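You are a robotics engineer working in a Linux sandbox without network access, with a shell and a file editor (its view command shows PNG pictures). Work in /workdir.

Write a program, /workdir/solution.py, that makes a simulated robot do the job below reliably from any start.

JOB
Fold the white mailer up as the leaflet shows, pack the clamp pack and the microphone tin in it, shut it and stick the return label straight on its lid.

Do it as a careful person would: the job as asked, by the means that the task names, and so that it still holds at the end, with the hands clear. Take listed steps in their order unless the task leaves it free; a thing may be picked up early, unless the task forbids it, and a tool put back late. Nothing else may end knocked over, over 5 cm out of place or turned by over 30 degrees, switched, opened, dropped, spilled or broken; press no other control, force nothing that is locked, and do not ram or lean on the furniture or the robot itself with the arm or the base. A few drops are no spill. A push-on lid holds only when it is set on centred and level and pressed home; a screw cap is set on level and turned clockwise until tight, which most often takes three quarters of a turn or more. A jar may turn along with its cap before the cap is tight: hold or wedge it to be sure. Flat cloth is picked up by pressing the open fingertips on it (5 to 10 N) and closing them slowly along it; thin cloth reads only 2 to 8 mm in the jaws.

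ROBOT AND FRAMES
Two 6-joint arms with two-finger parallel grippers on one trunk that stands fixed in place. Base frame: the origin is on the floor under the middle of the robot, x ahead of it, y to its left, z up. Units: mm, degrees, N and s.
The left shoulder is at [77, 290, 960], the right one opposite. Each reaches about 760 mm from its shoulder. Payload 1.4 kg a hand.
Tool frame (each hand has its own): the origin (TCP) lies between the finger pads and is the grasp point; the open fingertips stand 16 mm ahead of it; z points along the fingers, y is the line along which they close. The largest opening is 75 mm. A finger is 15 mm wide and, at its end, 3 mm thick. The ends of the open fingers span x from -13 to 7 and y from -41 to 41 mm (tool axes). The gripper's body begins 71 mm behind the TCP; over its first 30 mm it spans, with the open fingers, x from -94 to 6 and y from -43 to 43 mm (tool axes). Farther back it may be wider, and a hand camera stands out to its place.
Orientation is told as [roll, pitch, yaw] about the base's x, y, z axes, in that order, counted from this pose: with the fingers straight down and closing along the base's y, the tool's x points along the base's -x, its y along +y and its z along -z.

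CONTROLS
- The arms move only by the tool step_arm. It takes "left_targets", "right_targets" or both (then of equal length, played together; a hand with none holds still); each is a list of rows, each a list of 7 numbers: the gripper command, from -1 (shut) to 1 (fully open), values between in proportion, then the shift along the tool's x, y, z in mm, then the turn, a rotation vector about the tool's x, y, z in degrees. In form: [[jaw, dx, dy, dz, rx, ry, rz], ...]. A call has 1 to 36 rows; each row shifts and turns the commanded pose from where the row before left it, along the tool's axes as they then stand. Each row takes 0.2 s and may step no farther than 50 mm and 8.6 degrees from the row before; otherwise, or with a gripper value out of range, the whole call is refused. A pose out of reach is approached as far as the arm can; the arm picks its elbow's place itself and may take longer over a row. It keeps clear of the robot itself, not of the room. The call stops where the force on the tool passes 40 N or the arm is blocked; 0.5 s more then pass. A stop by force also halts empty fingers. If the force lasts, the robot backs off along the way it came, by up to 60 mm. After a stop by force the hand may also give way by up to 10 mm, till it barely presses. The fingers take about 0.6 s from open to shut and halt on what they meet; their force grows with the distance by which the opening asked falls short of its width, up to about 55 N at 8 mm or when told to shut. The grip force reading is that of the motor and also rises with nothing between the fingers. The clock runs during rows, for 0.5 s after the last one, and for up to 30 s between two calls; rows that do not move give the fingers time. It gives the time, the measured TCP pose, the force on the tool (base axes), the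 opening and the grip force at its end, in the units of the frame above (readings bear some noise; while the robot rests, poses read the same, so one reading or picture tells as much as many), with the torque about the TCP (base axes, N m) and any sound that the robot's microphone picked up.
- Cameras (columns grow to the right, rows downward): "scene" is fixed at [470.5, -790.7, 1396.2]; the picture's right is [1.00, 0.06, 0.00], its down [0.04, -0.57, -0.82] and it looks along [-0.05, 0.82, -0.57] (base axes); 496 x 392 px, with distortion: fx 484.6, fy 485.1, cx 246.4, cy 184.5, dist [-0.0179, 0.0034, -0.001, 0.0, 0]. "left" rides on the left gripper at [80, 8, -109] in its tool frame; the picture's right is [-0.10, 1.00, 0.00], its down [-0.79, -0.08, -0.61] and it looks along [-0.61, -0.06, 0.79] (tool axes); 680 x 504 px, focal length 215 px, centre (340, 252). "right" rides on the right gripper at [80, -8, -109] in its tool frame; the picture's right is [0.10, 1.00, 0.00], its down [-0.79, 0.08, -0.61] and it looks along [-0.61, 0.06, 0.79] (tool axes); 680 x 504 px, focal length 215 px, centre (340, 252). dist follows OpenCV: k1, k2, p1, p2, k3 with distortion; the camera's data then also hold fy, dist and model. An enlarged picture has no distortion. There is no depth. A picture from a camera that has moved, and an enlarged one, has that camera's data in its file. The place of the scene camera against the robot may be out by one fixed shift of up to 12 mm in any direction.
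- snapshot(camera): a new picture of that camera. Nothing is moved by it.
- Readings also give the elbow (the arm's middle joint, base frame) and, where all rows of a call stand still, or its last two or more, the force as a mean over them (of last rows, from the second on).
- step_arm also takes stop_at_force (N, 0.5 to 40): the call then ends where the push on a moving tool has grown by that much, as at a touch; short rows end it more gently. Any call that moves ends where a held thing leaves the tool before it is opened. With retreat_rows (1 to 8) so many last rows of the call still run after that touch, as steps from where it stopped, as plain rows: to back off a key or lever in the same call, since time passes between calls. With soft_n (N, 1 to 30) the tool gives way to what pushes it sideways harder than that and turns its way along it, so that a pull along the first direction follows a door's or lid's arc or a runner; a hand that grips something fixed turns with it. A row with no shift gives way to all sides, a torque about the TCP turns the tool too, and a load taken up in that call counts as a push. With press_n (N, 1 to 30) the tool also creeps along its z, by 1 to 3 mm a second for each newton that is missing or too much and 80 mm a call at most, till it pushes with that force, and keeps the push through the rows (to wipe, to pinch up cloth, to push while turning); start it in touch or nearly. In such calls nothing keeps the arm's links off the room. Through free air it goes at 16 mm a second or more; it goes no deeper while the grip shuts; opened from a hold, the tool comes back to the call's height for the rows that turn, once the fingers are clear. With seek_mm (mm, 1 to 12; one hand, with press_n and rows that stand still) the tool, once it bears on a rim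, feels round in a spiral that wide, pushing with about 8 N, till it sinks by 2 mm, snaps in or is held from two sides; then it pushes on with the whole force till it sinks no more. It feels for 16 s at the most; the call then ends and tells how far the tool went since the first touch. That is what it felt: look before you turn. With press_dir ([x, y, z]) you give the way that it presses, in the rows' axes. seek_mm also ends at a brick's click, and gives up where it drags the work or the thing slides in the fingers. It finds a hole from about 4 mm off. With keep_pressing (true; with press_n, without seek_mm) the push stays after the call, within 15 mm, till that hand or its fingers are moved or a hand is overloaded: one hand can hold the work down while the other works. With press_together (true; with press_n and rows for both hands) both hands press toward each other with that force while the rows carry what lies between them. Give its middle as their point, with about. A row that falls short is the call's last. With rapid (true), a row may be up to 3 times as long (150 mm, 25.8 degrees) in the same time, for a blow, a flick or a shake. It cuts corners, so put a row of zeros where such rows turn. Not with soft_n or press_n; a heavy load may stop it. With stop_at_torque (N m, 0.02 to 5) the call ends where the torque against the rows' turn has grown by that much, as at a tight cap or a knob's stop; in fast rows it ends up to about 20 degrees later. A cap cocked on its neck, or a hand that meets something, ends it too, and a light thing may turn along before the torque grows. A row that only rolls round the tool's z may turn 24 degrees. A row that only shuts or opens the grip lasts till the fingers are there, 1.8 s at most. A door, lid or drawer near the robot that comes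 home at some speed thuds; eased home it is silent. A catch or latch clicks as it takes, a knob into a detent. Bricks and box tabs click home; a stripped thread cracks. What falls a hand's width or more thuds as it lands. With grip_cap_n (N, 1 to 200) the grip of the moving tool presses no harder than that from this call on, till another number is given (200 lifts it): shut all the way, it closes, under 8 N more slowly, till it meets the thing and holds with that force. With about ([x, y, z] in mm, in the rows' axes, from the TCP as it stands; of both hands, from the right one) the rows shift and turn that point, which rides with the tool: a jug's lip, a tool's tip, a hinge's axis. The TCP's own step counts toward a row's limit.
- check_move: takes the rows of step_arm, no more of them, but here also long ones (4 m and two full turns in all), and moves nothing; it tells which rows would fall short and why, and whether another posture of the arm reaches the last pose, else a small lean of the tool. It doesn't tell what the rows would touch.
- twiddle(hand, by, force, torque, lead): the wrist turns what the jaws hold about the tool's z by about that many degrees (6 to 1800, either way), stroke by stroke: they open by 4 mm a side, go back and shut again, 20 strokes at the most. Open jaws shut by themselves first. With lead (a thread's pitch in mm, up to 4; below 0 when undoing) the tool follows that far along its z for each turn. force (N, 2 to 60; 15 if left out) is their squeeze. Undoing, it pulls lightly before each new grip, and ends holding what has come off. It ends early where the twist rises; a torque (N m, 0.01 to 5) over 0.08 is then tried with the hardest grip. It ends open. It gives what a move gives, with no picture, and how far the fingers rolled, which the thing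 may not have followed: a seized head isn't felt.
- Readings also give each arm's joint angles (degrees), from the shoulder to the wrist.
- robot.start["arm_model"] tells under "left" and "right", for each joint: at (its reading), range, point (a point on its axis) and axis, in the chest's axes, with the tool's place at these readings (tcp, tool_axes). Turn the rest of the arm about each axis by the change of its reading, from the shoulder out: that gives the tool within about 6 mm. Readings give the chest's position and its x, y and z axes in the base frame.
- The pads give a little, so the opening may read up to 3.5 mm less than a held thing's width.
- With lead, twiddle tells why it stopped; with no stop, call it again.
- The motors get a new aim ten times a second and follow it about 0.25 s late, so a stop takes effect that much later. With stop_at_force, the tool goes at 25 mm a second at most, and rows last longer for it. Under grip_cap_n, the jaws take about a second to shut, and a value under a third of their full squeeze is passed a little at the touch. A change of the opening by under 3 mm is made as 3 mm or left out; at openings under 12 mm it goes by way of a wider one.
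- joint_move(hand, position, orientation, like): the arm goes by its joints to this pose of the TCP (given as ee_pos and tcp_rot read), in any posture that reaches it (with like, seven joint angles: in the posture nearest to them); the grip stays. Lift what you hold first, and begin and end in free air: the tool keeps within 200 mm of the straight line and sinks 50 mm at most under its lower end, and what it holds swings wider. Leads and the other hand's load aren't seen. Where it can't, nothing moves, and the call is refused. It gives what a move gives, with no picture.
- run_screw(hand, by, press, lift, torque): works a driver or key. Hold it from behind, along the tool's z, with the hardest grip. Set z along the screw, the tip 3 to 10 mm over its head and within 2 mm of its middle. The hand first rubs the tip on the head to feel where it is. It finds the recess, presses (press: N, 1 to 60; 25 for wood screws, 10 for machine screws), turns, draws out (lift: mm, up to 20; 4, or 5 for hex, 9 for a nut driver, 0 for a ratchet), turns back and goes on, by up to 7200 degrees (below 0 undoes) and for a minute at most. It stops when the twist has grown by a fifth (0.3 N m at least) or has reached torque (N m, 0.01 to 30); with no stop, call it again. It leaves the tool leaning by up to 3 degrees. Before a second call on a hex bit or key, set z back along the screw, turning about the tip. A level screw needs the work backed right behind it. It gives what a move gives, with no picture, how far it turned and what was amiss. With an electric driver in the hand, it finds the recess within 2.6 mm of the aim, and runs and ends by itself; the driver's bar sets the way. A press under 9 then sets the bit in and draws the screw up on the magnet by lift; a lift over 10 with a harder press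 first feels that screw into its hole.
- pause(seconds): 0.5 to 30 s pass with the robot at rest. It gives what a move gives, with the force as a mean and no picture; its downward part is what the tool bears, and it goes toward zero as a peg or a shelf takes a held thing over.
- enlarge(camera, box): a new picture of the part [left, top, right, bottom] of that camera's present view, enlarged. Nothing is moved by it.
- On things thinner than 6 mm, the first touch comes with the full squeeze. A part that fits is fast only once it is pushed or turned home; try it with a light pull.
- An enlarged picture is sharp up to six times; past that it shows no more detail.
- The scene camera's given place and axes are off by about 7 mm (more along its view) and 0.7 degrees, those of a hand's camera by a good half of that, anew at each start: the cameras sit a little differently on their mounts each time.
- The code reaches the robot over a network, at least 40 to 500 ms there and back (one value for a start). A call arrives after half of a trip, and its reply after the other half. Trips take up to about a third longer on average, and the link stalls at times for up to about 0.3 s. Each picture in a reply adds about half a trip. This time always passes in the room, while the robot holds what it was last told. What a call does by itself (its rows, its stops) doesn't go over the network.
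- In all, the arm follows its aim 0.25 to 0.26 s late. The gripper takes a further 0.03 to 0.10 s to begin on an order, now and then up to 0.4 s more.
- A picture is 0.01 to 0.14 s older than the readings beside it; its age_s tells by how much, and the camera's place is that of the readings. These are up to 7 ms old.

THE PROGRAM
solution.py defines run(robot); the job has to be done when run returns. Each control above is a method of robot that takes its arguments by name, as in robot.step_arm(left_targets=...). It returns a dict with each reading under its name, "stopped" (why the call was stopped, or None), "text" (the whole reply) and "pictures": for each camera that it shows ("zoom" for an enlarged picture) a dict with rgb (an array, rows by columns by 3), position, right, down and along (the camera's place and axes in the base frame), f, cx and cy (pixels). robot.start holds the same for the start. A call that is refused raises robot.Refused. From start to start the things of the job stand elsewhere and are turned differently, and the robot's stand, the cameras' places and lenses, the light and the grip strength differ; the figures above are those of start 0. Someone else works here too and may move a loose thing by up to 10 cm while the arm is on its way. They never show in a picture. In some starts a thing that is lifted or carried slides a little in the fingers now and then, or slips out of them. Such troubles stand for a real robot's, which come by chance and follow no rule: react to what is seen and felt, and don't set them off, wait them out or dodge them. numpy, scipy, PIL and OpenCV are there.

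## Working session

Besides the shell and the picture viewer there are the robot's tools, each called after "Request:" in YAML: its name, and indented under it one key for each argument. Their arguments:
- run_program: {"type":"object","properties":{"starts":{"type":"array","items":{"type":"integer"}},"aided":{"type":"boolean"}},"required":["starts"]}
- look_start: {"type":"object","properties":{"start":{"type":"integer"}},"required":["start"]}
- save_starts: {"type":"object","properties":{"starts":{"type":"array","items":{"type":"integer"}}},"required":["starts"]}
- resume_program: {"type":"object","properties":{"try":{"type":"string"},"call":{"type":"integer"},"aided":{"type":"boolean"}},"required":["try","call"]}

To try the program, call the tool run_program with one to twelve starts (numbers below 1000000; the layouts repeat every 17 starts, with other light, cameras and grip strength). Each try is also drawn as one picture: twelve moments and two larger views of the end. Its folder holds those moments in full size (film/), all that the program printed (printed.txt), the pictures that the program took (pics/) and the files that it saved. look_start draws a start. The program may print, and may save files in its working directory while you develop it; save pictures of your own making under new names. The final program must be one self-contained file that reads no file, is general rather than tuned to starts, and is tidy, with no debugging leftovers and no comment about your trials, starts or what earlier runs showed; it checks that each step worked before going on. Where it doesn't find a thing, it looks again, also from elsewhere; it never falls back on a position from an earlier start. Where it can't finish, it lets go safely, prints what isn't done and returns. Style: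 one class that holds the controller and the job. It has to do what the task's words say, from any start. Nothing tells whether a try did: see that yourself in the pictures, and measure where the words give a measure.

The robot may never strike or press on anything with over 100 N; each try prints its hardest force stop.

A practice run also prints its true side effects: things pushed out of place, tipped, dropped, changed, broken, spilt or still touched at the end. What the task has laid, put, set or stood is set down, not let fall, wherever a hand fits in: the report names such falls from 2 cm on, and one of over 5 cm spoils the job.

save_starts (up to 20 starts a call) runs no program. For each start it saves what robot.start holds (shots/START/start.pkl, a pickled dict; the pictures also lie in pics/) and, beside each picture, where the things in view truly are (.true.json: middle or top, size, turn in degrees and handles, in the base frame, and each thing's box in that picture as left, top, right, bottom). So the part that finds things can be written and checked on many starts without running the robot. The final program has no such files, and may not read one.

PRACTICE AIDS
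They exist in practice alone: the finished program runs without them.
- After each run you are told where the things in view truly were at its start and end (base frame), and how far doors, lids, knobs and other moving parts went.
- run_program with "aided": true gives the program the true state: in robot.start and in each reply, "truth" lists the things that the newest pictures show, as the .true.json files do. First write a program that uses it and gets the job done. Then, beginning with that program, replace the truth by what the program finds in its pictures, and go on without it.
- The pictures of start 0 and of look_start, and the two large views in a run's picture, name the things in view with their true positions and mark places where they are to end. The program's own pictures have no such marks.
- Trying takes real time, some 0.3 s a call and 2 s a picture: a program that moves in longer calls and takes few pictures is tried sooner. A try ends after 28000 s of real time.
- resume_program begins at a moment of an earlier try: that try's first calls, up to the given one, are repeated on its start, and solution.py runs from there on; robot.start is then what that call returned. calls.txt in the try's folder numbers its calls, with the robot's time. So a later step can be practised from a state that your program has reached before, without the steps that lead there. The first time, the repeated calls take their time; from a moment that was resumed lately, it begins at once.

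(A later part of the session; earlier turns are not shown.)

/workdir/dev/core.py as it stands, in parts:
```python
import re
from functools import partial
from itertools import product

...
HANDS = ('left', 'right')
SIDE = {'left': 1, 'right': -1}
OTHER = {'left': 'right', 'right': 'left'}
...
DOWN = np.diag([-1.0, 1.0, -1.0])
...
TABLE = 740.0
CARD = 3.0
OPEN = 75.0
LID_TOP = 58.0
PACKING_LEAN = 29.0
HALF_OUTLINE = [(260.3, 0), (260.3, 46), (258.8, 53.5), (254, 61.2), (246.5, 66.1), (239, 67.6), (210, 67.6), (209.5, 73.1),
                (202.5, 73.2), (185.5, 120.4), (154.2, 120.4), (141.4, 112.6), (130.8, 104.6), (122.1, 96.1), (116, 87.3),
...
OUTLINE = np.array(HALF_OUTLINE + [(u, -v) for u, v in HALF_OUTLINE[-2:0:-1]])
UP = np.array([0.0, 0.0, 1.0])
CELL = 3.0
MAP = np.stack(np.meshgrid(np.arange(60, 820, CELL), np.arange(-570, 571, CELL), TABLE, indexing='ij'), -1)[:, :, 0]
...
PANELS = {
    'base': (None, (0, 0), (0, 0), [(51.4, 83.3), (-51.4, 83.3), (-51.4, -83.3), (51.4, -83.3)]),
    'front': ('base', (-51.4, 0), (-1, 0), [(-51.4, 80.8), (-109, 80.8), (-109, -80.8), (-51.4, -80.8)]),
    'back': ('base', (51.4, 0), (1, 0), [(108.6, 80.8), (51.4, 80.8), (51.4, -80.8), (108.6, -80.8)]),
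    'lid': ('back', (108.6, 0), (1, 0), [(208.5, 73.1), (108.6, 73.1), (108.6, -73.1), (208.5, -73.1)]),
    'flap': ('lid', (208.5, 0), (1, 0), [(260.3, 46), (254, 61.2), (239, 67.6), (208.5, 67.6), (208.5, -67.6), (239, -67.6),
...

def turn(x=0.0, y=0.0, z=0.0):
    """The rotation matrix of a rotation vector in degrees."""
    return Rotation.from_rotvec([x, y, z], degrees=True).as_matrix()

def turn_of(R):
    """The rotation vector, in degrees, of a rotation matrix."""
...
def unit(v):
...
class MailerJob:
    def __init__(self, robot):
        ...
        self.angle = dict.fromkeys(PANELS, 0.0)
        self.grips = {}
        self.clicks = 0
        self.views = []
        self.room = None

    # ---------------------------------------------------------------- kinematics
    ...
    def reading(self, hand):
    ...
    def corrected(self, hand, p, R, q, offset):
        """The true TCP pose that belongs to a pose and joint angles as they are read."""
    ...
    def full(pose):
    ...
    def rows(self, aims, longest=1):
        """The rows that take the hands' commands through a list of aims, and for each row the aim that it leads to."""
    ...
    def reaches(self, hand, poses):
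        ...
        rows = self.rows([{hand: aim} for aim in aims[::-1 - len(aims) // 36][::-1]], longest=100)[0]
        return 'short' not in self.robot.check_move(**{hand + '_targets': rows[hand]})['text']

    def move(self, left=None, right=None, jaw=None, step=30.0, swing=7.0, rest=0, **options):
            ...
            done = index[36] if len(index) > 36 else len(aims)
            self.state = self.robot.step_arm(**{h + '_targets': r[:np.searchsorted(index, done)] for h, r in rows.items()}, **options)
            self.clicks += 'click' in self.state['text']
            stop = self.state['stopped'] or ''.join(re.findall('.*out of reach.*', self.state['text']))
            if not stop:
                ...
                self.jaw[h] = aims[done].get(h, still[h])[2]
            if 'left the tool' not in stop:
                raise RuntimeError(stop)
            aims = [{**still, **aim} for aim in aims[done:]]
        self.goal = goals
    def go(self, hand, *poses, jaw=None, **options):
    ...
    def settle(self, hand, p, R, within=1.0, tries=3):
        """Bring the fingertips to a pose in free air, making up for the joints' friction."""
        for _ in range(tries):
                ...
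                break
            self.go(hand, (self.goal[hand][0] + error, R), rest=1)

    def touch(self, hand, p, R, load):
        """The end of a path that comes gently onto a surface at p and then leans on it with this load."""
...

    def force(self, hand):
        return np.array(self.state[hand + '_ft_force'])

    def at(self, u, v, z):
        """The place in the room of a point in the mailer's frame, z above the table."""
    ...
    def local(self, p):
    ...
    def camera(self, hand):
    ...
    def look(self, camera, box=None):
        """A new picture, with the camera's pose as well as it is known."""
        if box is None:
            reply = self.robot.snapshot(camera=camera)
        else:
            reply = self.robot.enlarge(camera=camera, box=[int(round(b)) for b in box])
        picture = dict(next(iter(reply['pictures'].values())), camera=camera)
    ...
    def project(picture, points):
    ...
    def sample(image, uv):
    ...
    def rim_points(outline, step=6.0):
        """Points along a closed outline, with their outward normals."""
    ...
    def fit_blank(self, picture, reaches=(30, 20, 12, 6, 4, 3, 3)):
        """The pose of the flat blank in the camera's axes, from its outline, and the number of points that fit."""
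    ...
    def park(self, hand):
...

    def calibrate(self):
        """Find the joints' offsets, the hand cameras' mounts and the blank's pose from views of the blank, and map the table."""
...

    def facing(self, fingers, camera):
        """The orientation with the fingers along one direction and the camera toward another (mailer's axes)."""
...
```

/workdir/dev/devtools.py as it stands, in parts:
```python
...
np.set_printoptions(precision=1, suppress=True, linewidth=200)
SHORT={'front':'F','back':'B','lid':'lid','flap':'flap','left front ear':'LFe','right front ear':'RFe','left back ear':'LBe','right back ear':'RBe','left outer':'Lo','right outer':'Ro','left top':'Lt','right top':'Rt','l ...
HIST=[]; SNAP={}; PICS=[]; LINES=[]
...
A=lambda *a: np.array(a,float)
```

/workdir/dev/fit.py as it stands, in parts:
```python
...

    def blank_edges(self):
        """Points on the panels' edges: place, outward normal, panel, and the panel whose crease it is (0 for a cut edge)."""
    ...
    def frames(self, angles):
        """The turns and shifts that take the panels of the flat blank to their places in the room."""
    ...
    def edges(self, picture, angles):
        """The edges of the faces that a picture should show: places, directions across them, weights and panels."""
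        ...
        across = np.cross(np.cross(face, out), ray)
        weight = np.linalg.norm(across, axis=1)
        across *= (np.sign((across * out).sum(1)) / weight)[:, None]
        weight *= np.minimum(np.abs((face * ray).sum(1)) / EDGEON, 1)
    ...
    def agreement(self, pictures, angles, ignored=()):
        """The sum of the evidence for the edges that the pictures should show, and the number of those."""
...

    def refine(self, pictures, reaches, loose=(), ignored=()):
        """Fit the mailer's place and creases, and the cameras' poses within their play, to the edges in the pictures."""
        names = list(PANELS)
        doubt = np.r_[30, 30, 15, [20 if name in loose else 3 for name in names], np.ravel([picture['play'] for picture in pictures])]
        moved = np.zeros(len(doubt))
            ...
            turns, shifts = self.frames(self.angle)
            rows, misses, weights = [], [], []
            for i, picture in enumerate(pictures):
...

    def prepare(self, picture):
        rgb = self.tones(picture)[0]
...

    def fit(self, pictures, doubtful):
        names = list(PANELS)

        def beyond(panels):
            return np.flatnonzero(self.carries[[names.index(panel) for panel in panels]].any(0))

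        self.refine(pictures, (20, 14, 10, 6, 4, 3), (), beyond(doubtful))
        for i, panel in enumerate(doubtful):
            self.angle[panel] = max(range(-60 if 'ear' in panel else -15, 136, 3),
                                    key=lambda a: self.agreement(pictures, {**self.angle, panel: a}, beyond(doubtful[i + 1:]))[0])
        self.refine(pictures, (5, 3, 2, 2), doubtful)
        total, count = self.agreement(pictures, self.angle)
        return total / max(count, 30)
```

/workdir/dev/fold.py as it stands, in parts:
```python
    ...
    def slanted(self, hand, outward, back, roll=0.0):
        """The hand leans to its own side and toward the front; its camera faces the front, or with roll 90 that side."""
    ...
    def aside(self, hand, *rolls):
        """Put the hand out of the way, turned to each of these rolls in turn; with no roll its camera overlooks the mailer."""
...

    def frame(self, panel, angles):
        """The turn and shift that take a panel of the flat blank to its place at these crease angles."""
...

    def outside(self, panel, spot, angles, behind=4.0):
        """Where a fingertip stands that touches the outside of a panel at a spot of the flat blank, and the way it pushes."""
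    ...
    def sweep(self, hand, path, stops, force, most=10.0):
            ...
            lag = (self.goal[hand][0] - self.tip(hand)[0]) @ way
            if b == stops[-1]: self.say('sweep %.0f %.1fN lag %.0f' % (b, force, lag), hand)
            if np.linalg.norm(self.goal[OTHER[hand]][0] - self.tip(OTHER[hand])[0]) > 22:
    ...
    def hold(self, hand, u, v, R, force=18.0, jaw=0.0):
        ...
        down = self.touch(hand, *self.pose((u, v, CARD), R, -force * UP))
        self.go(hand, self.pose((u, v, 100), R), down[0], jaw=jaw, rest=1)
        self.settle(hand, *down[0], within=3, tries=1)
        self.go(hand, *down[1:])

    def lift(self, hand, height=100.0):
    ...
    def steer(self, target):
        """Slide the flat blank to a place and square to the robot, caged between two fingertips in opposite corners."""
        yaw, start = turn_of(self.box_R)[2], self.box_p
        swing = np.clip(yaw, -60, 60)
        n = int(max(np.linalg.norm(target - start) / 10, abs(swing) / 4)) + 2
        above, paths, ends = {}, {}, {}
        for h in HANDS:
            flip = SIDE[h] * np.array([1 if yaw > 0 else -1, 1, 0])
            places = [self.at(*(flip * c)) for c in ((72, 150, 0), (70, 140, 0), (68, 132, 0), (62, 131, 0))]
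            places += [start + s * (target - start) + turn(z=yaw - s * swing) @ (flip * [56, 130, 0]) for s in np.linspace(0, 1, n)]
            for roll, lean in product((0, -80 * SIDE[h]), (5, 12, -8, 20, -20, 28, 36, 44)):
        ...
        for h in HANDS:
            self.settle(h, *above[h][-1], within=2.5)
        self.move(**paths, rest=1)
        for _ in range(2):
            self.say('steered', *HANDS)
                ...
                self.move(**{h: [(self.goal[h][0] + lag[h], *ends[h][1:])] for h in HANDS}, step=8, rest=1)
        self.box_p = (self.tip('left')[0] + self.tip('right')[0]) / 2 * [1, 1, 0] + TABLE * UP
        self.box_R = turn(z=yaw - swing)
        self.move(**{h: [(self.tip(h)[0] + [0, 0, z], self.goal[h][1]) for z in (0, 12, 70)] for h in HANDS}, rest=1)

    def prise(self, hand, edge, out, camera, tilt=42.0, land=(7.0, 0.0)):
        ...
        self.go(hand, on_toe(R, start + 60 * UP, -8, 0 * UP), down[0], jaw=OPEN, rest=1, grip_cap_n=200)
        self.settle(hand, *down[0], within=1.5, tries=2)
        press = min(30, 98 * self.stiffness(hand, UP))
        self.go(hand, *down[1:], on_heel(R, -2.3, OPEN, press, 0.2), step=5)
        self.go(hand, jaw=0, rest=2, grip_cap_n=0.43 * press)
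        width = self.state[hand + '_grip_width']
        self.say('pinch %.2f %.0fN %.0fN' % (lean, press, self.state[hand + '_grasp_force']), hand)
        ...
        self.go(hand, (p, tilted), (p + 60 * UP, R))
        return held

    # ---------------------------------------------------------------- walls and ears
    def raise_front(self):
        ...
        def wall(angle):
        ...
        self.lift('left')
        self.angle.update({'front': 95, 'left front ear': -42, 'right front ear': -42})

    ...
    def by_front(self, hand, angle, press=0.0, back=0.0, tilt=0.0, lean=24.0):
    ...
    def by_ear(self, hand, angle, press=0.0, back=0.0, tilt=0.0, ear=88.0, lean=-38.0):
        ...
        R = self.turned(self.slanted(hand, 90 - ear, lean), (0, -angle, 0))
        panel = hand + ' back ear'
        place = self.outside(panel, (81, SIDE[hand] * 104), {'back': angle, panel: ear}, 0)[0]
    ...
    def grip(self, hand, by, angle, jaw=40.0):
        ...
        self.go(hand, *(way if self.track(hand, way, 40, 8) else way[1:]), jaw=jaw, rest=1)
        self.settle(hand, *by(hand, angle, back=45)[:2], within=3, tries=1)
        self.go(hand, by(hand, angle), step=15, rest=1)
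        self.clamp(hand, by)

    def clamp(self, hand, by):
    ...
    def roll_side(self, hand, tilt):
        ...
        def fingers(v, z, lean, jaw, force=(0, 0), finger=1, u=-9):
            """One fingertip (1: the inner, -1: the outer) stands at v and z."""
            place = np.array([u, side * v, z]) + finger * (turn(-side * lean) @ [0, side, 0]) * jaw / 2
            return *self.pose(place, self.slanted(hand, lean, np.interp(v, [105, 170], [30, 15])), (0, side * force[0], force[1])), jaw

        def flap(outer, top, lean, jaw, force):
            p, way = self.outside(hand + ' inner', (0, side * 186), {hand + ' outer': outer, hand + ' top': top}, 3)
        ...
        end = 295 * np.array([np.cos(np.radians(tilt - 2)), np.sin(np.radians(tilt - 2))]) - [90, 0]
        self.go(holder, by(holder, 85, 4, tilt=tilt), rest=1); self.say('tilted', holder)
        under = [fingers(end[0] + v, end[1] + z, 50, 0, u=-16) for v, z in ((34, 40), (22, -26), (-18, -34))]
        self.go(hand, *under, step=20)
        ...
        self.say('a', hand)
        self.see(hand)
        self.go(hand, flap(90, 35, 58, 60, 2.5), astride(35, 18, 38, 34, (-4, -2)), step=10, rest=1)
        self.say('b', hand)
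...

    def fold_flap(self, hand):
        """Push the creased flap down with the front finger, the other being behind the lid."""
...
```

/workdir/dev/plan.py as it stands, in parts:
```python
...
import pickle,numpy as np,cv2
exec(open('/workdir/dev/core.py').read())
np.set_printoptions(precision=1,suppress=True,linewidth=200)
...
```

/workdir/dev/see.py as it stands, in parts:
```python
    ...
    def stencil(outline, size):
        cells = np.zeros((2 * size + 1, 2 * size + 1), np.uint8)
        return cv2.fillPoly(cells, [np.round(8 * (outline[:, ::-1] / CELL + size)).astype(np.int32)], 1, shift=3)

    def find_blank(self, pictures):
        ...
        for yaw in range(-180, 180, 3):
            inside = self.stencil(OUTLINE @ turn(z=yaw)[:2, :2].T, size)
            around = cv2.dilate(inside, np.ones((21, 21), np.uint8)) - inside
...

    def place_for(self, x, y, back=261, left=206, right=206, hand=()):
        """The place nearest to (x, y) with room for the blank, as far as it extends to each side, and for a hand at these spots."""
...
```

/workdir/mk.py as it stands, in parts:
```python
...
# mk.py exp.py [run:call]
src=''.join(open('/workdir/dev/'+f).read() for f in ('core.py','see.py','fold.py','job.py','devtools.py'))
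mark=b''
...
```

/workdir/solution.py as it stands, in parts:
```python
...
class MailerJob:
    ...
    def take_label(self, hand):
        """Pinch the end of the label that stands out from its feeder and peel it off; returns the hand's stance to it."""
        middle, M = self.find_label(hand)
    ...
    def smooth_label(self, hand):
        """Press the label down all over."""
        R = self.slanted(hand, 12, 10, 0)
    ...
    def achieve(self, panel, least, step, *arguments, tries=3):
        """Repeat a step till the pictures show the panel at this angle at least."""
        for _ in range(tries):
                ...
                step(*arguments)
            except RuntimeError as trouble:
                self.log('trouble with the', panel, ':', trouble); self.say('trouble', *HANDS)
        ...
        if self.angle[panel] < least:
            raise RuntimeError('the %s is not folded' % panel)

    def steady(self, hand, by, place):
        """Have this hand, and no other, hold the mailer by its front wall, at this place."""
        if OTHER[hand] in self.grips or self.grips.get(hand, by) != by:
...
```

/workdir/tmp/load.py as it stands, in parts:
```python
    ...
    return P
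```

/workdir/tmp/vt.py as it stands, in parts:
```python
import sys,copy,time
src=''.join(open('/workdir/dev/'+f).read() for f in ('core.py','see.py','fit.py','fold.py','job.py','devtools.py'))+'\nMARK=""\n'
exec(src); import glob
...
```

View /workdir/tmp/a.jpg

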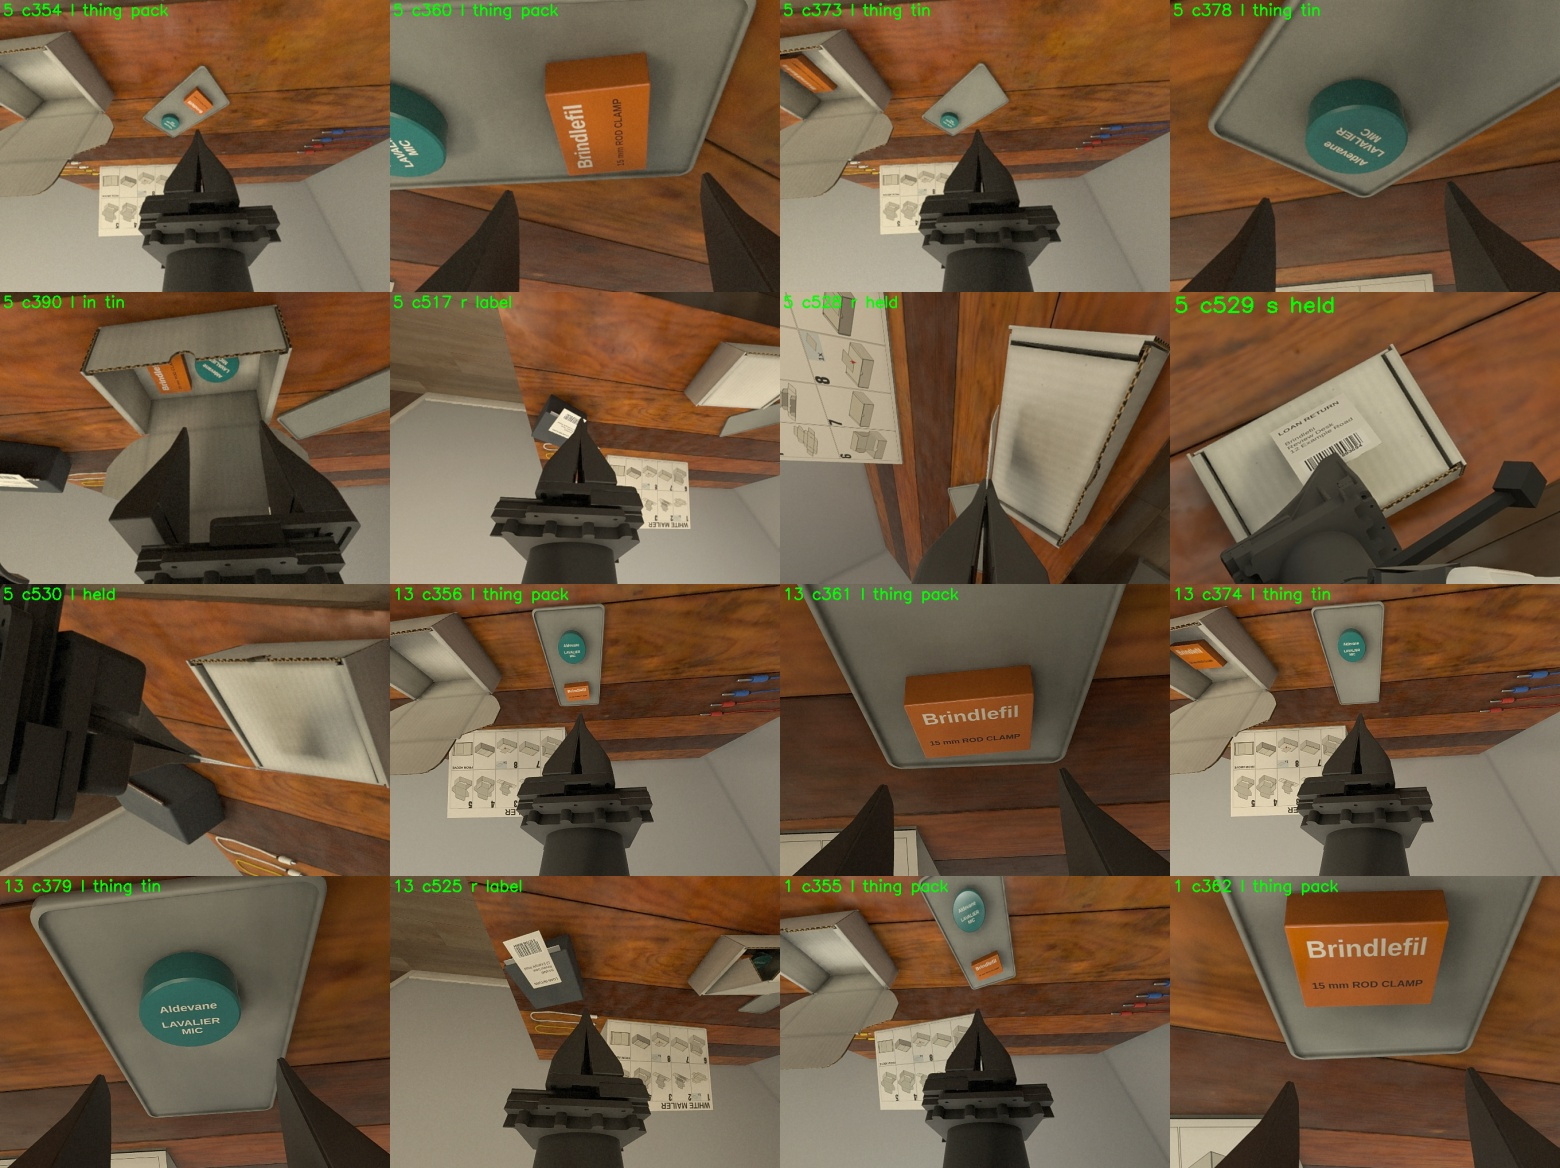

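```bash
cd /workdir; cat > dev/things.py <<'E'

    # ---------------------------------------------------------------- the things and the label

    def match(self, picture, name, origin, extent, cell, yaws, axes=np.eye(3)):
        """Find a thing's outline on a plane, within `extent` of its origin; returns the score, the middle and the turn."""
        outline, tint = THINGS[name]
        size = int((np.linalg.norm(outline, axis=1).max() + 10) / cell)
        steps = cell * np.arange(-size - extent // cell, size + extent // cell + 1)
        grid = origin + steps[:, None, None] * axes[:, 0] + steps[:, None] * axes[:, 1]
        rgb = self.sample(self.tones(picture)[0], self.project(picture, grid))

        def directions(image):
            along, across = np.gradient(cv2.GaussianBlur(image, (0, 0), 0.8), axis=(0, 1))
            return (along + 1j * across) ** 2

        slope = directions(np.log(rgb + 0.1))
        slope = slope.sum(2) / (np.abs(slope).sum(2) + 0.003)
        features = np.nan_to_num(np.dstack([slope.real, slope.imag, np.clip(rgb @ tint, 0, 1)])).astype(np.float32)
        best = (-1.0, origin, 0.0)
        for yaw in yaws:
            inside = self.stencil(outline @ turn(z=yaw)[:2, :2].T / cell, size)
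            around = cv2.dilate(inside, np.ones((2 * int(4 / cell) + 1,) * 2)) - inside
            rim = directions(inside) / np.abs(directions(inside)).sum()
            pattern = np.dstack([rim.real, rim.imag, inside / inside.sum() - 0.7 * around / around.sum()]).astype(np.float32)
            scores = cv2.matchTemplate(features, pattern, cv2.TM_CCORR) / 2
            if scores.max() > best[0]:
                best = scores.max(), grid[size:, size:][np.unravel_index(scores.argmax(), scores.shape)], yaw
        return best
E
python3 - <<'E'
s=open('/workdir/dev/see.py').read()
s=s.replace("""        cells = np.zeros((2 * size + 1, 2 * size + 1), np.uint8)
        return cv2.fillPoly(cells, [np.round(8 * (outline[:, ::-1] / CELL + size)).astype(np.int32)], 1, shift=3)""",
"""        \"\"\"How much of each cell of a square lies inside an outline about its middle.\"\"\"
        cells = np.zeros((8 * size + 4, 8 * size + 4), np.float32)
        cv2.fillPoly(cells, [np.round(4 * (outline[:, ::-1] + size) + 1.5).astype(np.int32)], 1)
        return cv2.resize(cells, None, fx=0.25, fy=0.25, interpolation=cv2.INTER_AREA)""").replace("self.stencil(OUTLINE @ turn(z=yaw)[:2, :2].T, size)","self.stencil(OUTLINE @ turn(z=yaw)[:2, :2].T / CELL, size)")
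open('/workdir/dev/see.py','w').write(s)
s=open('/workdir/dev/core.py').read()
s=s.replace("""

def turn(x=0.0""","""
# name: (its outline from above, the weights of red, green and blue that bring it out)
RECTANGLE = np.array([(1, 1), (-1, 1), (-1, -1), (1, -1)]) / 2
THINGS = {'clamp pack': (RECTANGLE * (56, 40), (1.6, 0, -1.6)),
          'microphone tin': (24 * np.array([(np.cos(a), np.sin(a)) for a in np.radians(range(0, 360, 10))]), (-5, 3, 2)),
          'return label': (RECTANGLE * (85, 60), (0, 0, 1.1))}


def turn(x=0.0""",1)
open('/workdir/dev/core.py','w').write(s)
s=open('/workdir/dev/fit.py').read()
s=s.replace('EDGEON','0.3').replace('HALF','0.15').replace('BASE','0.35')
open('/workdir/dev/fit.py','w').write(s)
E
sed -i "s/'see.py','fit.py','fold.py'/'see.py','fit.py','things.py','fold.py'/" tmp/vt.py; sed -i "s/'see.py','fold.py'/'see.py','fit.py','things.py','fold.py'/" mk.py tmp/load.py dry.py
cat > tmp/th.py <<'E'
exec(open('/workdir/tmp/vt.py').read().split("if __name__")[0])
for r in ('080_start5','080_start13','080_start1'):
    P,white=pickle.load(open(folder(r)+'/log.pkl','rb')); s=job(white)
    for p in P:
        if p['tag'][:5] in ('thing','label') and p['cam']!='scene':
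            q=pic(p); name={'pack':'clamp pack','tin':'microphone tin','label':'return label'}[p['tag'].split()[-1]]; T={t['name']:t for t in p['truth']}
            if name not in T: continue
            t=T[name]; c=turn(z=p['gauge'][0])@np.array(t['centre'])+p['gauge'][1]; z=t['foot_top_z'][1]-0.5; yaws=[0] if 'tin' in name else range(0,180,4); t0=time.time()
            if q['f']<220:
                sc,m,y=s.match(q,name,A(440,300 if z<790 else -340,z),240,2,yaws)
                q2=dict(q); q2['rgb']=q['rgb'].copy(); uv=s.project(q,m); msk=np.zeros(q['rgb'].shape[:2],np.uint8); cv2.circle(msk,tuple(np.int32(uv)),28 if z<790 else 48,1,-1); q2['rgb']=cv2.inpaint(q2['rgb'],msk,3,cv2.INPAINT_TELEA); s2=s.match(q2,name,A(440,300 if z<790 else -340,z),240,2,yaws)[:2]
            else: sc,m,y=s.match(q,name,np.r_[c[:2]+9,z],40,1,yaws if 'tin' in name else range(0,180,2)); s2=''
            print(r[9:],p['call'],name[-5:],'%.2f'%sc,(m-c)[:2],'%.0f'%((y-t['yaw']-p['gauge'][0]+45)%90-45),s2,'%.1fs'%(time.time()-t0))
E
python3 tmp/th.py; python3 - <<'E'
import json,glob
for k in range(17):
    T={}
    for f in glob.glob(f'/workdir/shots/{k}/pics/*.true.json'):
        d=json.load(open(f)); d=d if isinstance(d,list) else d.get('things',d)
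        T.update({t['name']:t for t in d})
    l=T.get('return label'); f=[t for n,t in T.items() if 'feeder' in n or 'dispens' in n]
    print(k,l and (l['centre'],l['yaw'],l['tilt']),f and f[0]['centre'][:2],T.get('clamp pack',{}).get('centre'),T.get('microphone tin',{}).get('centre'))
E
```

```text
5 354  pack 0.74 [-0.7  0.8] 2 (np.float32(0.32707363), array([350. , 156. , 760.5])) 1.2s
5 360  pack 0.79 [0. 0.] -0  0.3s
5 373 e tin 0.74 [-3.1  4.4] -34 (np.float32(0.20271295), array([496. , 190. , 760.5])) 0.1s
5 378 e tin 0.77 [-1.  1.] -34  0.0s
5 517 label 0.69 [-5.5 -5.1] -1 (np.float32(0.4697308), array([ 670. , -176. ,  815.5])) 0.7s
13 356  pack 0.77 [-3.9  2.5] 0 (np.float32(0.37050873), array([360. , 370. , 760.5])) 1.2s
13 361  pack 0.72 [-2.  1.] 0  0.3s
13 374 e tin 0.86 [-4.   4.7] 2 (np.float32(0.24949071), array([382. , 292. , 760.5])) 0.1s
13 379 e tin 0.79 [-5.  1.] 2  0.0s
13 525 label 0.84 [-2.1 -3. ] 0 (np.float32(0.5022981), array([ 560. , -206. ,  815.5])) 0.6s
1 355  pack 0.75 [-3.6  1.8] -2 (np.float32(0.32519174), array([372. , 160. , 760.5])) 1.2s
1 362  pack 0.74 [-2.  2.] -1  0.3s
0 ([460.0, -315.0, 815.0], -101.0, 0) [] [454.0, 276.0, 752.0] [500.0, 360.0, 752.0]
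1 ([355.0, -299.0, 815.0], -92.0, 0) [] [419.0, 340.0, 752.0] [328.0, 309.0, 752.0]
2 ([463.0, -249.0, 815.0], -74.0, 0) [] [466.0, 389.0, 752.0] [379.0, 428.0, 752.0]
3 ([570.0, -364.0, 815.0], -103.0, 0) [] [480.0, 301.0, 752.0] [538.0, 224.0, 752.0]
4 ([565.0, -445.0, 815.0], -76.0, 0) [] [552.0, 277.0, 752.0] [608.0, 199.0, 752.0]
5 ([531.0, -323.0, 815.0], -118.0, 0) [] [450.0, 314.0, 752.0] [507.0, 237.0, 752.0]
6 ([437.0, -373.0, 815.0], -83.0, 0) [] [410.0, 256.0, 752.0] [315.0, 269.0, 752.0]
7 ([430.0, -322.0, 815.0], -88.0, 0) [] [411.0, 339.0, 752.0] [507.0, 335.0, 752.0]
8 ([311.0, -373.0, 815.0], -111.0, 0) [] [387.0, 330.0, 752.0] [444.0, 253.0, 752.0]
9 ([431.0, -337.0, 815.0], -98.0, 0) [] [454.0, 357.0, 752.0] [489.0, 268.0, 752.0]
10 ([330.0, -317.0, 815.0], -68.0, 0) [] [449.0, 230.0, 752.0] [461.0, 325.0, 752.0]
11 ([330.0, -316.0, 815.0], -122.0, 0) [] [278.0, 298.0, 752.0] [361.0, 347.0, 752.0]
12 ([355.0, -312.0, 815.0], -96.0, 0) [] [442.0, 332.0, 752.0] [366.0, 389.0, 752.0]
13 ([417.0, -395.0, 815.0], -69.0, 0) [] [486.0, 287.0, 752.0] [390.0, 289.0, 752.0]
14 ([557.0, -340.0, 815.0], -105.0, 0) [597.0, -351.0] [422.0, 292.0, 752.0] [469.0, 376.0, 752.0]
15 ([360.0, -398.0, 815.0], -75.0, 0) [] [425.0, 285.0, 752.0] [480.0, 207.0, 752.0]
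16 ([298.0, -301.0, 815.0], -88.0, 0) [] [346.0, 419.0, 752.0] [310.0, 330.0, 752.0]<string>:657: RuntimeWarning: invalid value encountered in divide
```

```bash
cd /workdir; mkdir -p dev/old080; cp dev/{core,see,fold,job,devtools,fit,things}.py dev/old080/; python3 - <<'E'
import re
def sub(f,a,b,n=1):
    s=open(f).read(); assert a in s,(f,a); open(f,'w').write(s.replace(a,b) if n==0 else s.replace(a,b,n))
C='dev/core.py'
sub(C,"""        self.grips = {}
        self.clicks = 0
        self.views = []
        self.room = None
""","""        self.rim = self.blank_edges()
        self.carries = np.array([[self.hangs_on(b, a) for b in PANELS] for a in PANELS])
        self.grips = {}
        self.clicks = 0
        self.views = []
        self.room = None

    def call(self, control, **arguments):
        try:
            reply = getattr(self.robot, control)(**arguments)
        except self.robot.Refused as refusal:
            raise RuntimeError(str(refusal))
        self.clicks += 'click' in reply['text']
        return reply
""")
sub(C,"self.robot.check_move(**","self.call('check_move', **")
sub(C,"""            self.state = self.robot.step_arm(**{h + '_targets': r[:np.searchsorted(index, done)] for h, r in rows.items()}, **options)
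            self.clicks += 'click' in self.state['text']
""","""            self.state = self.call('step_arm', **{h + '_targets': r[:np.searchsorted(index, done)] for h, r in rows.items()}, **options)
""")
sub(C,"""            if 'left the tool' not in stop:
                raise RuntimeError(stop)
""","""            short = re.search(r'short by ([\\d.]+) mm and ([\\d.]+) degrees', stop)
            if short and max(map(float, short.groups())) < 7:
                done += 1
            elif 'left the tool' not in stop:
                raise RuntimeError(stop)
""")
sub(C,"self.robot.snapshot(camera=camera)","self.call('snapshot', camera=camera)")
sub(C,"self.robot.enlarge(camera=camera,","self.call('enlarge', camera=camera,")
sub(C,'''        """Bring the fingertips to a pose in free air, making up for the joints' friction."""''','''        """Bring the fingertips to a pose, making up for the joints' friction."""''')
sub(C,"self.go(hand, (self.goal[hand][0] + error, R), rest=1)","self.go(hand, (self.goal[hand][0] + error, R, self.goal[hand][2]), rest=1)")
sub(C,"""    def force(self, hand):
        return np.array(self.state[hand + '_ft_force'])
""","""    def width(self, hand):
        return self.state[hand + '_grip_width']
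""")
s=open(C).read()
a=s.index("    def calibrate(self):"); b=s.index("    def facing(self")
s=s[:a]+'''    def view_blank(self):
        """Views of the flat blank in many postures: the picture, the readings and the blank's pose in the camera's axes."""
        views = []
        middle = np.clip(self.box_p, [320, -40, TABLE], [440, 40, TABLE])
        for h, s in SIDE.items():
            for u, v, z, lean, side, roll in ((-20, 90, 130, 5, 0, 20), (10, 20, 120, 25, -15, -70), (0, 40, 90, 15, 20, -85),
                                              (0, 90, 100, 0, 0, 0), (30, 30, 130, 30, 0, 10), (30, 20, 90, 20, -15, 75),
                                              (20, 70, 110, 10, 15, 85), (0, 20, 80, 15, 0, 30)):
                p = middle + [u, s * v, z]
                poses = ((p, self.stance(h, p, lean + more, s * side, s * roll)) for more in (0, 8, 16))
                pose = next((pose for pose in poses if self.reaches(h, [pose])), None)
                if pose:
                    self.go(h, pose, jaw=0, rest=1)
                    picture = self.look(h)
                    R, t, n = self.fit_blank(picture)
                    if n > 60:
                        views.append((picture, *self.reading(h), self.joints(h), R, t))
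            self.go(h, self.park(h), step=40)
        return views

    def calibrate(self):
        """Find the joints' offsets, the hand cameras' mounts and the blank's pose from views of the blank, and map the table."""
        def errors(x, batches):
            out = [x[:24] * np.tile([1.5] * 3 + [0.6] * 3 + [0.2] * 3 + [1.5] * 3, 2), 0.02 * x[24:]]
            for h, y in zip(HANDS, (x[:12], x[12:24])):
                self.offset[h] = y[:6] + [0, 0, 0.7, -1.6, 0, 0]
                self.mount[h] = (self.given_mount[h][0] + y[6:9], turn(*y[9:]) @ self.given_mount[h][1])
            for (box_p, box_R, views), y in zip(batches, x[24:].reshape(-1, 3)):
                self.box_p, self.box_R = box_p + [y[0], y[1], 0], turn(z=y[2]) @ box_R
                for picture, p, R, q, R_seen, t_seen in views:
                    h = picture['camera']
                    p, R = self.corrected(h, p, R, q, self.offset[h])
                    M = self.box_R @ R_seen.T @ (R @ self.mount[h][1]).T
                    out.append(np.r_[self.box_p - M @ R @ (self.mount[h][0] + self.mount[h][1] @ t_seen) - p, 3 * turn_of(M)])
                    picture['R'] = self.box_R @ R_seen.T
                    picture['p'] = self.box_p - picture['R'] @ t_seen
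            return np.concatenate(out)

        known = dict(self.offset), dict(self.mount)
        views = self.view_blank()
        batches = self.views + [(self.box_p, self.box_R, views)]
        fit = least_squares(errors, np.zeros(24 + 3 * len(batches)), loss='soft_l1', f_scale=2.0, args=(batches,))
        misses = np.linalg.norm(errors(fit.x, batches)[len(fit.x):].reshape(-1, 6), axis=1)[-len(views):]
        self.log('calibrated on %d views to' % len(views), np.sort(misses)[-4:], fit.x[:24])
        fitting = [view for view, miss in zip(views, misses) if miss < 5]
        if min(sum(view[0]['camera'] == h for view in fitting) for h in HANDS) < 5:
            self.offset, self.mount = known
            raise RuntimeError('the views of the blank do not agree')
        self.views.append((*batches[-1][:2], fitting))
        for h in HANDS:
            self.goal[h] = self.full(self.tip(h))
        self.survey([view[0] for view in fitting] + [self.look(h) for h in HANDS])

'''+s[b:]
s=s.replace("self.state[hand + '_grip_width']","self.width(hand)").replace("        return self.width(hand)\n","        return self.state[hand + '_grip_width']\n")
open(C,'w').write(s)

S='dev/see.py'
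s=open(S).read()
a=s.index("    def place_for(")
s=s[:a]+'''    def room_at(self, spots):
        cells = np.clip(np.round((spots - MAP[0, 0, :2]) / CELL).astype(int), 0, np.array(self.room.shape) - 1)
        return self.room[cells[..., 0], cells[..., 1]]

    def place_for(self, x, y, back=261, left=206, right=206, hand=()):
        """The place nearest to (x, y) with room for the blank, as far as it extends to each side, and for a hand at these spots."""
        shifts = np.stack(np.meshgrid(np.arange(342 - x, 70, CELL), np.arange(-75, 76, CELL)), -1).reshape(-1, 1, 2)
        rim = self.rim_points(np.clip(OUTLINE, [-52, -right], [back, left]))[0]
        worth = np.minimum(self.room_at(shifts + rim + [x, y]).min(1), 15)
        if hand:
            worth += 0.6 * np.minimum(self.room_at(shifts + np.array(hand) + [x, y]).min(1), 10)
        best = (worth - 0.15 * np.linalg.norm(shifts[:, 0] * [1.5, 1], axis=1)).argmax()
        return np.r_[shifts[best, 0] + [x, y], TABLE]

    def route(self, target, swing):
        """Places and turns of the blank on the way to a target that keeps it clearest of other things."""
        yaw, rim = turn_of(self.box_R)[2], self.rim_points(OUTLINE)[0]
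        s = np.linspace(0, 1, int(max(np.linalg.norm(target - self.box_p) / 8, abs(swing) / 3)) + 2)[:, None]
        routes = [[(self.box_p + [x, y, 0] * (target - self.box_p), turn(z=yaw - w * swing)) for x, y, w in s + s * (1 - s) * haste]
                  for haste in product((0, 1, -1), repeat=3)]
        return min(routes, key=lambda route: sum(np.maximum(8 - self.room_at(p[:2] + rim @ R[:2, :2].T), 0).max() ** 2 for p, R in route))

    def locate_blank(self):
        """Find the flat blank from the parked hands, or else from farther out."""
        for x in (0, 120):
            for h in HANDS:
                p, R = self.park(h)
                self.go(h, (p + [x, 0, 0], turn(y=-x / 6) @ R), jaw=0, step=40, rest=1)
            match = self.find_blank([self.look(camera) for camera in (*HANDS, 'scene')])
            self.log('blank', match, self.box_p, turn_of(self.box_R)[2])
            if match > 0.45:
                return self.see([self.view(h) for h in HANDS]) if self.views else None
        raise RuntimeError('the blank is not to be seen')
'''
open(S,'w').write(s)

F='dev/fit.py'
s=open(F).read()
s=s.replace('''    def blank_edges(self):''','''    def hangs_on(self, panel, other):
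        return panel is not None and (panel == other or self.hangs_on(PANELS[panel][0], other))

    def frame(self, panel, angles):
        """The turn and shift that take a panel of the flat blank to its place at these crease angles."""
        parent, crease, out, _ = PANELS[panel]
        if parent is None:
            return np.eye(3), np.zeros(3)
        R, t = self.frame(parent, angles)
        M, c = turn(*(angles.get(panel, 0) * np.cross(np.r_[out, 0], UP))), np.r_[crease, CARD / 2]
        return R @ M, t + R @ (c - M @ c)

    def blank_edges(self):''',1)
s=s.replace("weight = np.linalg.norm(across, axis=1)\n","weight = np.linalg.norm(across, axis=1) + 1e-9\n")
s=s.replace("np.ravel([picture['play'] for picture in pictures])]","([1] * 3 + [0.25] * 3) * len(pictures)]")
s=s.replace("def refine(self, pictures, reaches, loose=(), ignored=()):","def refine(self, pictures, reaches, loose, ignored):")
s=s.replace("rows, misses, weights = [], [], []","rows, misses, weights = [np.zeros((0, len(doubt)))], [[]], [[]]")
a=s.index("    def prepare(self")
s=s[:a]+'''    def fit(self, pictures, doubtful):
        """Fit the mailer to the pictures, trying all angles of the doubtful panels; returns how well it fits."""
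        def beyond(panels):
            return np.flatnonzero(self.carries[[list(PANELS).index(panel) for panel in panels]].any(0))

        known = self.angle
        self.refine(pictures, (20, 14, 10, 6, 4, 3), (), beyond(doubtful))
        for i, panel in enumerate(doubtful):
            self.angle[panel] = max(range(-60 if 'ear' in panel else -15, 142 if panel == 'flap' else 109, 3),
                                    key=lambda a: self.agreement(pictures, {**self.angle, panel: a}, beyond(doubtful[i + 1:]))[0])
        self.refine(pictures, (5, 3, 2, 2), doubtful, ())
        total, count = self.agreement(pictures, self.angle)
        self.angle = {**known, **{panel: self.angle[panel] for panel in ('front', 'back', *doubtful)}}
        return total / max(count, 30)

    def search(self, pictures):
        """Poses all round the mailer's last one that put its edges between card and wood, the best first."""
        shifts = np.stack(np.meshgrid(np.arange(-130, 131, 10), np.arange(-130, 131, 10), 0), -1).reshape(-1, 1, 3)
        views = [(picture, np.float32(self.tones(picture)[2]), *self.edges(picture, self.angle)) for picture in pictures]
        found = []
        for yaw in range(-48, 49, 6):
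            score = np.zeros(len(shifts))
            for (picture, wood, P, across, weight, _), (offset, worth) in product(views, ((-6, -2), (6, 1))):
                if len(P):
                    places = (P + offset * across - self.box_p) @ turn(z=yaw).T + self.box_p + shifts
                    score += worth * np.nan_to_num(self.sample(wood, self.project(picture, places)), nan=0.5) @ weight
            found.append((score.max(), self.box_p + shifts[score.argmax(), 0], turn(z=yaw) @ self.box_R))
        return [pose[1:] for pose in sorted(found, key=lambda pose: -pose[0])[:4]]

    def look_at(self, hand, points, margin):
        """A picture that is enlarged to these points and a margin round them, as far as they are in view."""
        view = dict(self.lens[hand])
        view['p'], view['R'] = self.camera(hand)
        size = view['size']
        uv = np.clip(self.project(view, np.vstack([points + margin * way for way in np.r_[np.eye(3), -np.eye(3)]])), 0, size)
        half = size / 2 * np.clip((np.ptp(uv, axis=0) / size).max(), 0.2, 1)
        middle = np.clip((uv.min(0) + uv.max(0)) / 2, half, size - half)
        return self.look(hand, np.r_[middle - half, middle + half])

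    def view(self, hand, margin=20.0):
        """A picture of the mailer, with its brightness and how much each pixel looks like card and like a gripper."""
        corners = [np.c_[panel[3], np.zeros(len(panel[3]))] @ R.T + t for panel, R, t in zip(PANELS.values(), *self.frames(self.angle))]
        picture = self.look_at(hand, np.vstack(corners), margin)
        rgb = self.tones(picture)[0]
        cool, bright = np.clip(((rgb[..., 2] + 0.02) / (rgb[..., 0] + 0.02) - 0.55) / 0.2, 0, 1), np.clip((rgb[..., 0] - 0.2) / 0.08, 0, 1)
        picture['tones'] = np.dstack([np.log(rgb[..., 2] + 0.1), cool * bright, cv2.erode(cool * (1 - bright), np.ones((5, 5)))])
        return picture

    def see(self, pictures, *doubtful):
        """Take the mailer's place and the angles of the doubtful panels from these views, or else from wider ones."""
        known = self.box_p, self.box_R, self.angle

        def trial(views, box_p, box_R):
            self.box_p, self.box_R, self.angle = box_p, box_R, known[2]
            outcome = self.fit([dict(view) for view in views], doubtful), self.box_p, self.box_R, self.angle
            self.box_p, self.box_R, self.angle = known
            return outcome

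        best = trial(pictures, *known[:2])
        if best[0] < 0.2:
            self.log('   poor fit %.2f' % best[0])
            wide = [self.view(h, 150) for h in HANDS if any(picture['camera'] == h for picture in pictures)]
            best = max([best] + [trial(wide, *pose) for pose in self.search(wide)], key=lambda outcome: outcome[0])
        self.quality = best[0]  # dev
        if best[0] < 0.12:
            raise RuntimeError('the mailer does not look as it should')
        self.box_p, self.box_R, self.angle = best[1:]

    def confirm(self, hand):
        """Make sure, just before the mailer is touched, that it still lies where it was seen."""
        p, R = self.box_p, self.box_R
        self.see([self.view(hand)])
        if np.linalg.norm(self.box_p - p) > 10 or abs(turn_of(R.T @ self.box_R)[2]) > 5:
            raise RuntimeError('the mailer has been moved')
'''
open(F,'w').write(s)

D='dev/fold.py'
s=open(D).read()
a=s.index("    def frame(self, panel"); b=s.index("    def outside(self")
s=s[:a]+s[b:]
s=s.replace("self.state[hand + '_grip_width']","self.width(hand)")
s=s.replace("            if b == stops[-1]: self.say('sweep %.0f %.1fN lag %.0f' % (b, force, lag), hand)","            if b == stops[-1]: self.say('sweep %.0f %.1fN lag %.0f' % (b, force, lag), hand)  # dev")
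s=s.replace("rest=1); self.say('tilted', holder)","rest=1)\n        self.say('tilted', holder)")
open(D,'w').write(s)
sub(D,"""        self.go(hand, self.pose((u, v, 100), R), down[0], jaw=jaw, rest=1)
        self.settle(hand, *down[0], within=3, tries=1)
""","""        self.go(hand, self.pose((u, v, 100), R), down[0], jaw=jaw, rest=1)
        self.settle(hand, *down[0], within=3, tries=1)
        self.confirm(hand)
""")
sub(D,"""        yaw, start = turn_of(self.box_R)[2], self.box_p
        swing = np.clip(yaw, -60, 60)
        n = int(max(np.linalg.norm(target - start) / 10, abs(swing) / 4)) + 2
        above, paths, ends = {}, {}, {}
""","""        yaw = turn_of(self.box_R)[2]
        route = self.route(target, np.clip(yaw, -60, 60))
        above, paths, ends = {}, {}, {}
""")
sub(D,"places += [start + s * (target - start) + turn(z=yaw - s * swing) @ (flip * [56, 130, 0]) for s in np.linspace(0, 1, n)]","places += [p + R @ (flip * [56, 130, 0]) for p, R in route]")
sub(D,"""            self.settle(h, *above[h][-1], within=2.5)
        self.move(**paths, rest=1)""","""            self.settle(h, *above[h][-1], within=2.5)
        self.confirm(*HANDS)
        self.move(**paths, rest=1)""")
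sub(D,"""        self.box_p = (self.tip('left')[0] + self.tip('right')[0]) / 2 * [1, 1, 0] + TABLE * UP
        self.box_R = turn(z=yaw - swing)
""","")
sub(F,"""    def confirm(self, hand):""","""    def confirm(self, *hands):""")
sub(F,"self.see([self.view(hand)])\n        if np","self.see([self.view(h) for h in hands])\n        if np")
sub(D,"""        self.settle(hand, *down[0], within=1.5, tries=2)
        press =""","""        self.settle(hand, *down[0], within=1.5, tries=2)
        self.confirm(hand)
        press =""")
sub(D,"        held = self.width(hand) > 50\n","")
sub(D,"        return held\n","")
sub(D,"""        self.settle(hand, *by(hand, angle, back=45)[:2], within=3, tries=1)
""","""        self.settle(hand, *by(hand, angle, back=45)[:2], within=3, tries=1)
        if not self.grips:
            self.confirm(hand)
""")
sub(D,"""            place = np.array([u, side * v, z]) + finger * (turn(-side * lean) @ [0, side, 0]) * jaw / 2
            return *self.pose(place, self.slanted(hand, lean, np.interp(v, [105, 170], [30, 15])), (0, side * force[0], force[1])), jaw
""","""            place = np.array([u, side * v, z]) + finger * (turn(-side * lean) @ [0, side, 0]) * jaw / 2
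            R = self.turned(self.slanted(hand, lean, np.interp(v, [105, 170], [30, 15])), (0, 0, 1.2 * side * min(lean, 0)))
            return *self.pose(place, R, (0, side * force[0], force[1])), jaw
""")
sub(D,"""        self.see(hand)
        self.go(hand, flap(90""","""        self.see([self.view(hand)])
        self.go(hand, flap(90""")
s=open(D).read()
a=s.index("    def fold_flap(self, hand):")
s=s[:a]+'''    def corner(self, hand, lid, flap, press, spare=0.0):
        """The pose and opening with one fingertip on the tuck flap and the other `spare` behind the lid."""
        angles, lean, v = {'back': 90, 'lid': lid, 'flap': flap}, np.interp(lid, [0, 20, 70], [-4, 0, 38]), SIDE[hand] * 24
        p = self.outside('flap', (208.5 + 34, v), angles, 1.5)[0]
        on_lid, normal = self.outside('lid', (160, v), angles, 1.5)
        across = turn(y=-lean) @ [1, 0, 0]
        jaw = (on_lid - p) @ normal / (across @ normal) + spare
        return *self.pose(p + across * jaw / 2, self.turned(self.slanted(hand, 26, 0, 90), (0, -lean, 0)), -press * UP), jaw

    def fold_flap(self, hand):
        """Push the creased flap down till it makes a sharp corner with the lid, and hold that corner."""
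        lid, flap = self.angle['lid'], self.angle['flap']
        p, R, _, jaw = self.corner(hand, lid, flap + 8, 0, 18)
        self.go(hand, (p + self.box_R @ [-26, 0, 42], R, [], jaw), (p + 25 * UP, R), rest=1)
        self.settle(hand, p + 25 * UP, R, within=2, tries=2)
        self.go(hand, *[self.corner(hand, lid, a, a / 28, 15) for a in np.linspace(flap + 8, 100, 4)], step=10, rest=1)
        self.settle(hand, *self.goal[hand][:2], within=4, tries=1)
        self.say('down', hand)
        self.go(hand, self.corner(hand, lid + 2, FLAP_BEND, 4), step=5, rest=1)
        self.settle(hand, *self.goal[hand][:2], within=3, tries=2)
        self.say('corner', hand)
        self.angle['flap'] = FLAP_BEND

    def lead_in(self, hand, other):
        """Lower the lid by that corner, watching that the flap stays bent enough to pass inside the front wall."""
        bend, lid = FLAP_BEND, self.angle['lid']
        for _ in range(12):
            self.see([self.view(other)], 'lid', 'flap')
            self.say('lid %d %d' % (lid, bend), hand)
            if self.angle['lid'] > 66 and self.angle['flap'] > 96:
                return
            if self.angle['flap'] < 85:
                break
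            bend = np.clip(bend + 0.8 * (FLAP_BEND - self.angle['flap']) * (self.angle['flap'] < FLAP_BEND - 5), FLAP_BEND, 150)
            if self.angle['flap'] < 110:
                stops = [min(lid, 42)]
            else:
                stops = np.linspace(lid, min(lid + 18, 78), 4)[1:]
            self.go(hand, *[self.corner(hand, a, bend, np.interp(a, [20, 45, 70], [4, 2.6, 2])) for a in stops], step=8, rest=2)
            lid = self.angle['lid'] = stops[-1]
        raise RuntimeError('the flap does not go into the mailer')

    def press_lid(self, hand, other):
        """Take the lid over from the other hand and press it home."""
        R = self.slanted(hand, 30, 8)

        def on_lid(angle):
            return self.outside('lid', (108.6 + 50, SIDE[hand] * 42), {'back': 90, 'lid': angle}, 2)[0]

        place = on_lid(self.angle['lid'])
        self.go(hand, self.pose(place + [0, SIDE[hand] * 20, 60], R), *self.touch(hand, *self.pose(place, R, -4 * UP)), jaw=0, rest=1)
        self.say('taken', hand)
        p, R1 = self.tip(other)[0], self.goal[other][1]
        self.go(other, (p - 15 * R1[:, 2], R1, [], 45), (p - 60 * R1[:, 2] + 20 * UP, R1), step=10)
        self.say('out', other)
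        for press in (6, 10, 15):
            self.go(hand, self.pose(on_lid(90), R, -press * UP), step=5, rest=2)
            self.say('press', hand)
        self.lift(hand, 120)
        self.angle.update({'lid': 90, 'flap': 88})
'''
open(D,'w').write(s)
sub(C,"PACKING_LEAN = 29.0\n","THING_TOP = 760.5\nLABEL_TOP = 815.5\nPACKING_LEAN = 29.0\nFLAP_BEND = 122.0\n")
E
cat >> dev/things.py <<'E'

    def find(self, hand, name, top):
        """Look for a thing from above, from one place after another; returns the middle of its top, its turn and the picture."""
        for x, y, lean in ((400, 310, 20), (490, 310, 32), (310, 330, 8), (430, 420, 22), (420, 235, 26)):
            self.go(hand, (np.array([x, SIDE[hand] * y, top + 135]), turn(y=-lean) @ DOWN), jaw=0, rest=1)
            picture = self.look(hand)
            score, p, yaw = self.match(picture, name, np.array([440, SIDE[hand] * 260, top]), 290, 2, range(0, 180, 4))
            self.log('   find', name, '%.2f' % score, p, yaw)
            if score > 0.6:
                return p, yaw, picture
        raise RuntimeError('the %s is not to be seen' % name)

    def refind(self, hand, name, p, yaw):
        """The place of a thing, and by how much its turn was misjudged, from a hand that is about to take it."""
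        score, near, turned = self.match(self.look_at(hand, p, 75), name, p, 20, 1, yaw + np.arange(-10, 11))
        self.log('   refind', '%.2f' % score, near - p, turned - yaw)
        if score < 0.5 or np.linalg.norm(near - p) > 15:
            raise RuntimeError('the %s has been moved' % name)
        return near, turned - yaw

    def find_label(self, hand):
        """The middle of the label and its turn, counted along it toward the feeder, which is cooler in colour than the table."""
        p, yaw, picture = self.find(hand, 'return label', LABEL_TOP)
        patch = np.stack(np.meshgrid(np.linspace(65, 95, 5), np.linspace(-40, 40, 9), 0), -1)[:, :, 0]

        def warmth(angle):
            rgb = np.nan_to_num(self.sample(self.tones(picture)[0], self.project(picture, p + patch @ turn(z=angle).T)))
            return np.mean((rgb[..., 0] - rgb[..., 2]) / (rgb[..., 0] + rgb[..., 2] + 0.05))

        self.log('   warmth', warmth(yaw), warmth(yaw - 180))
        return p, min((yaw, yaw - 180), key=warmth)

    def is_packed(self, name, pictures):
        score, p, _ = max((self.match(picture, name, self.at(0, 0, 20), 60, 1.5, range(0, 180, 6)) for picture in pictures),
                          key=lambda found: found[0])
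        self.log('   packed', name, '%.2f' % score, self.local(p))
        return score > 0.42 and (np.abs(self.local(p)[:2]) < (35, 60)).all()
E
cat > dev/job.py <<'E'

    # ---------------------------------------------------------------- packing

    def pick(self, hand, name, attempt):
        """Take a thing with the hand leaning as it has to in the mailer; returns its width and the pose it is taken in."""
        p, yaw, _ = self.find(hand, name, THING_TOP)
        away, round_ = self.stance(hand, p), len(THINGS[name][0]) > 4
        if round_:
            grips = [(turn_of(away @ DOWN)[2] + a, 48) for a in (0, 45, -45, 80, -80)]
        else:
            grips = sorted([(yaw + a, 56 if a % 180 else 40) for a in (0, 90, 180, 270)],
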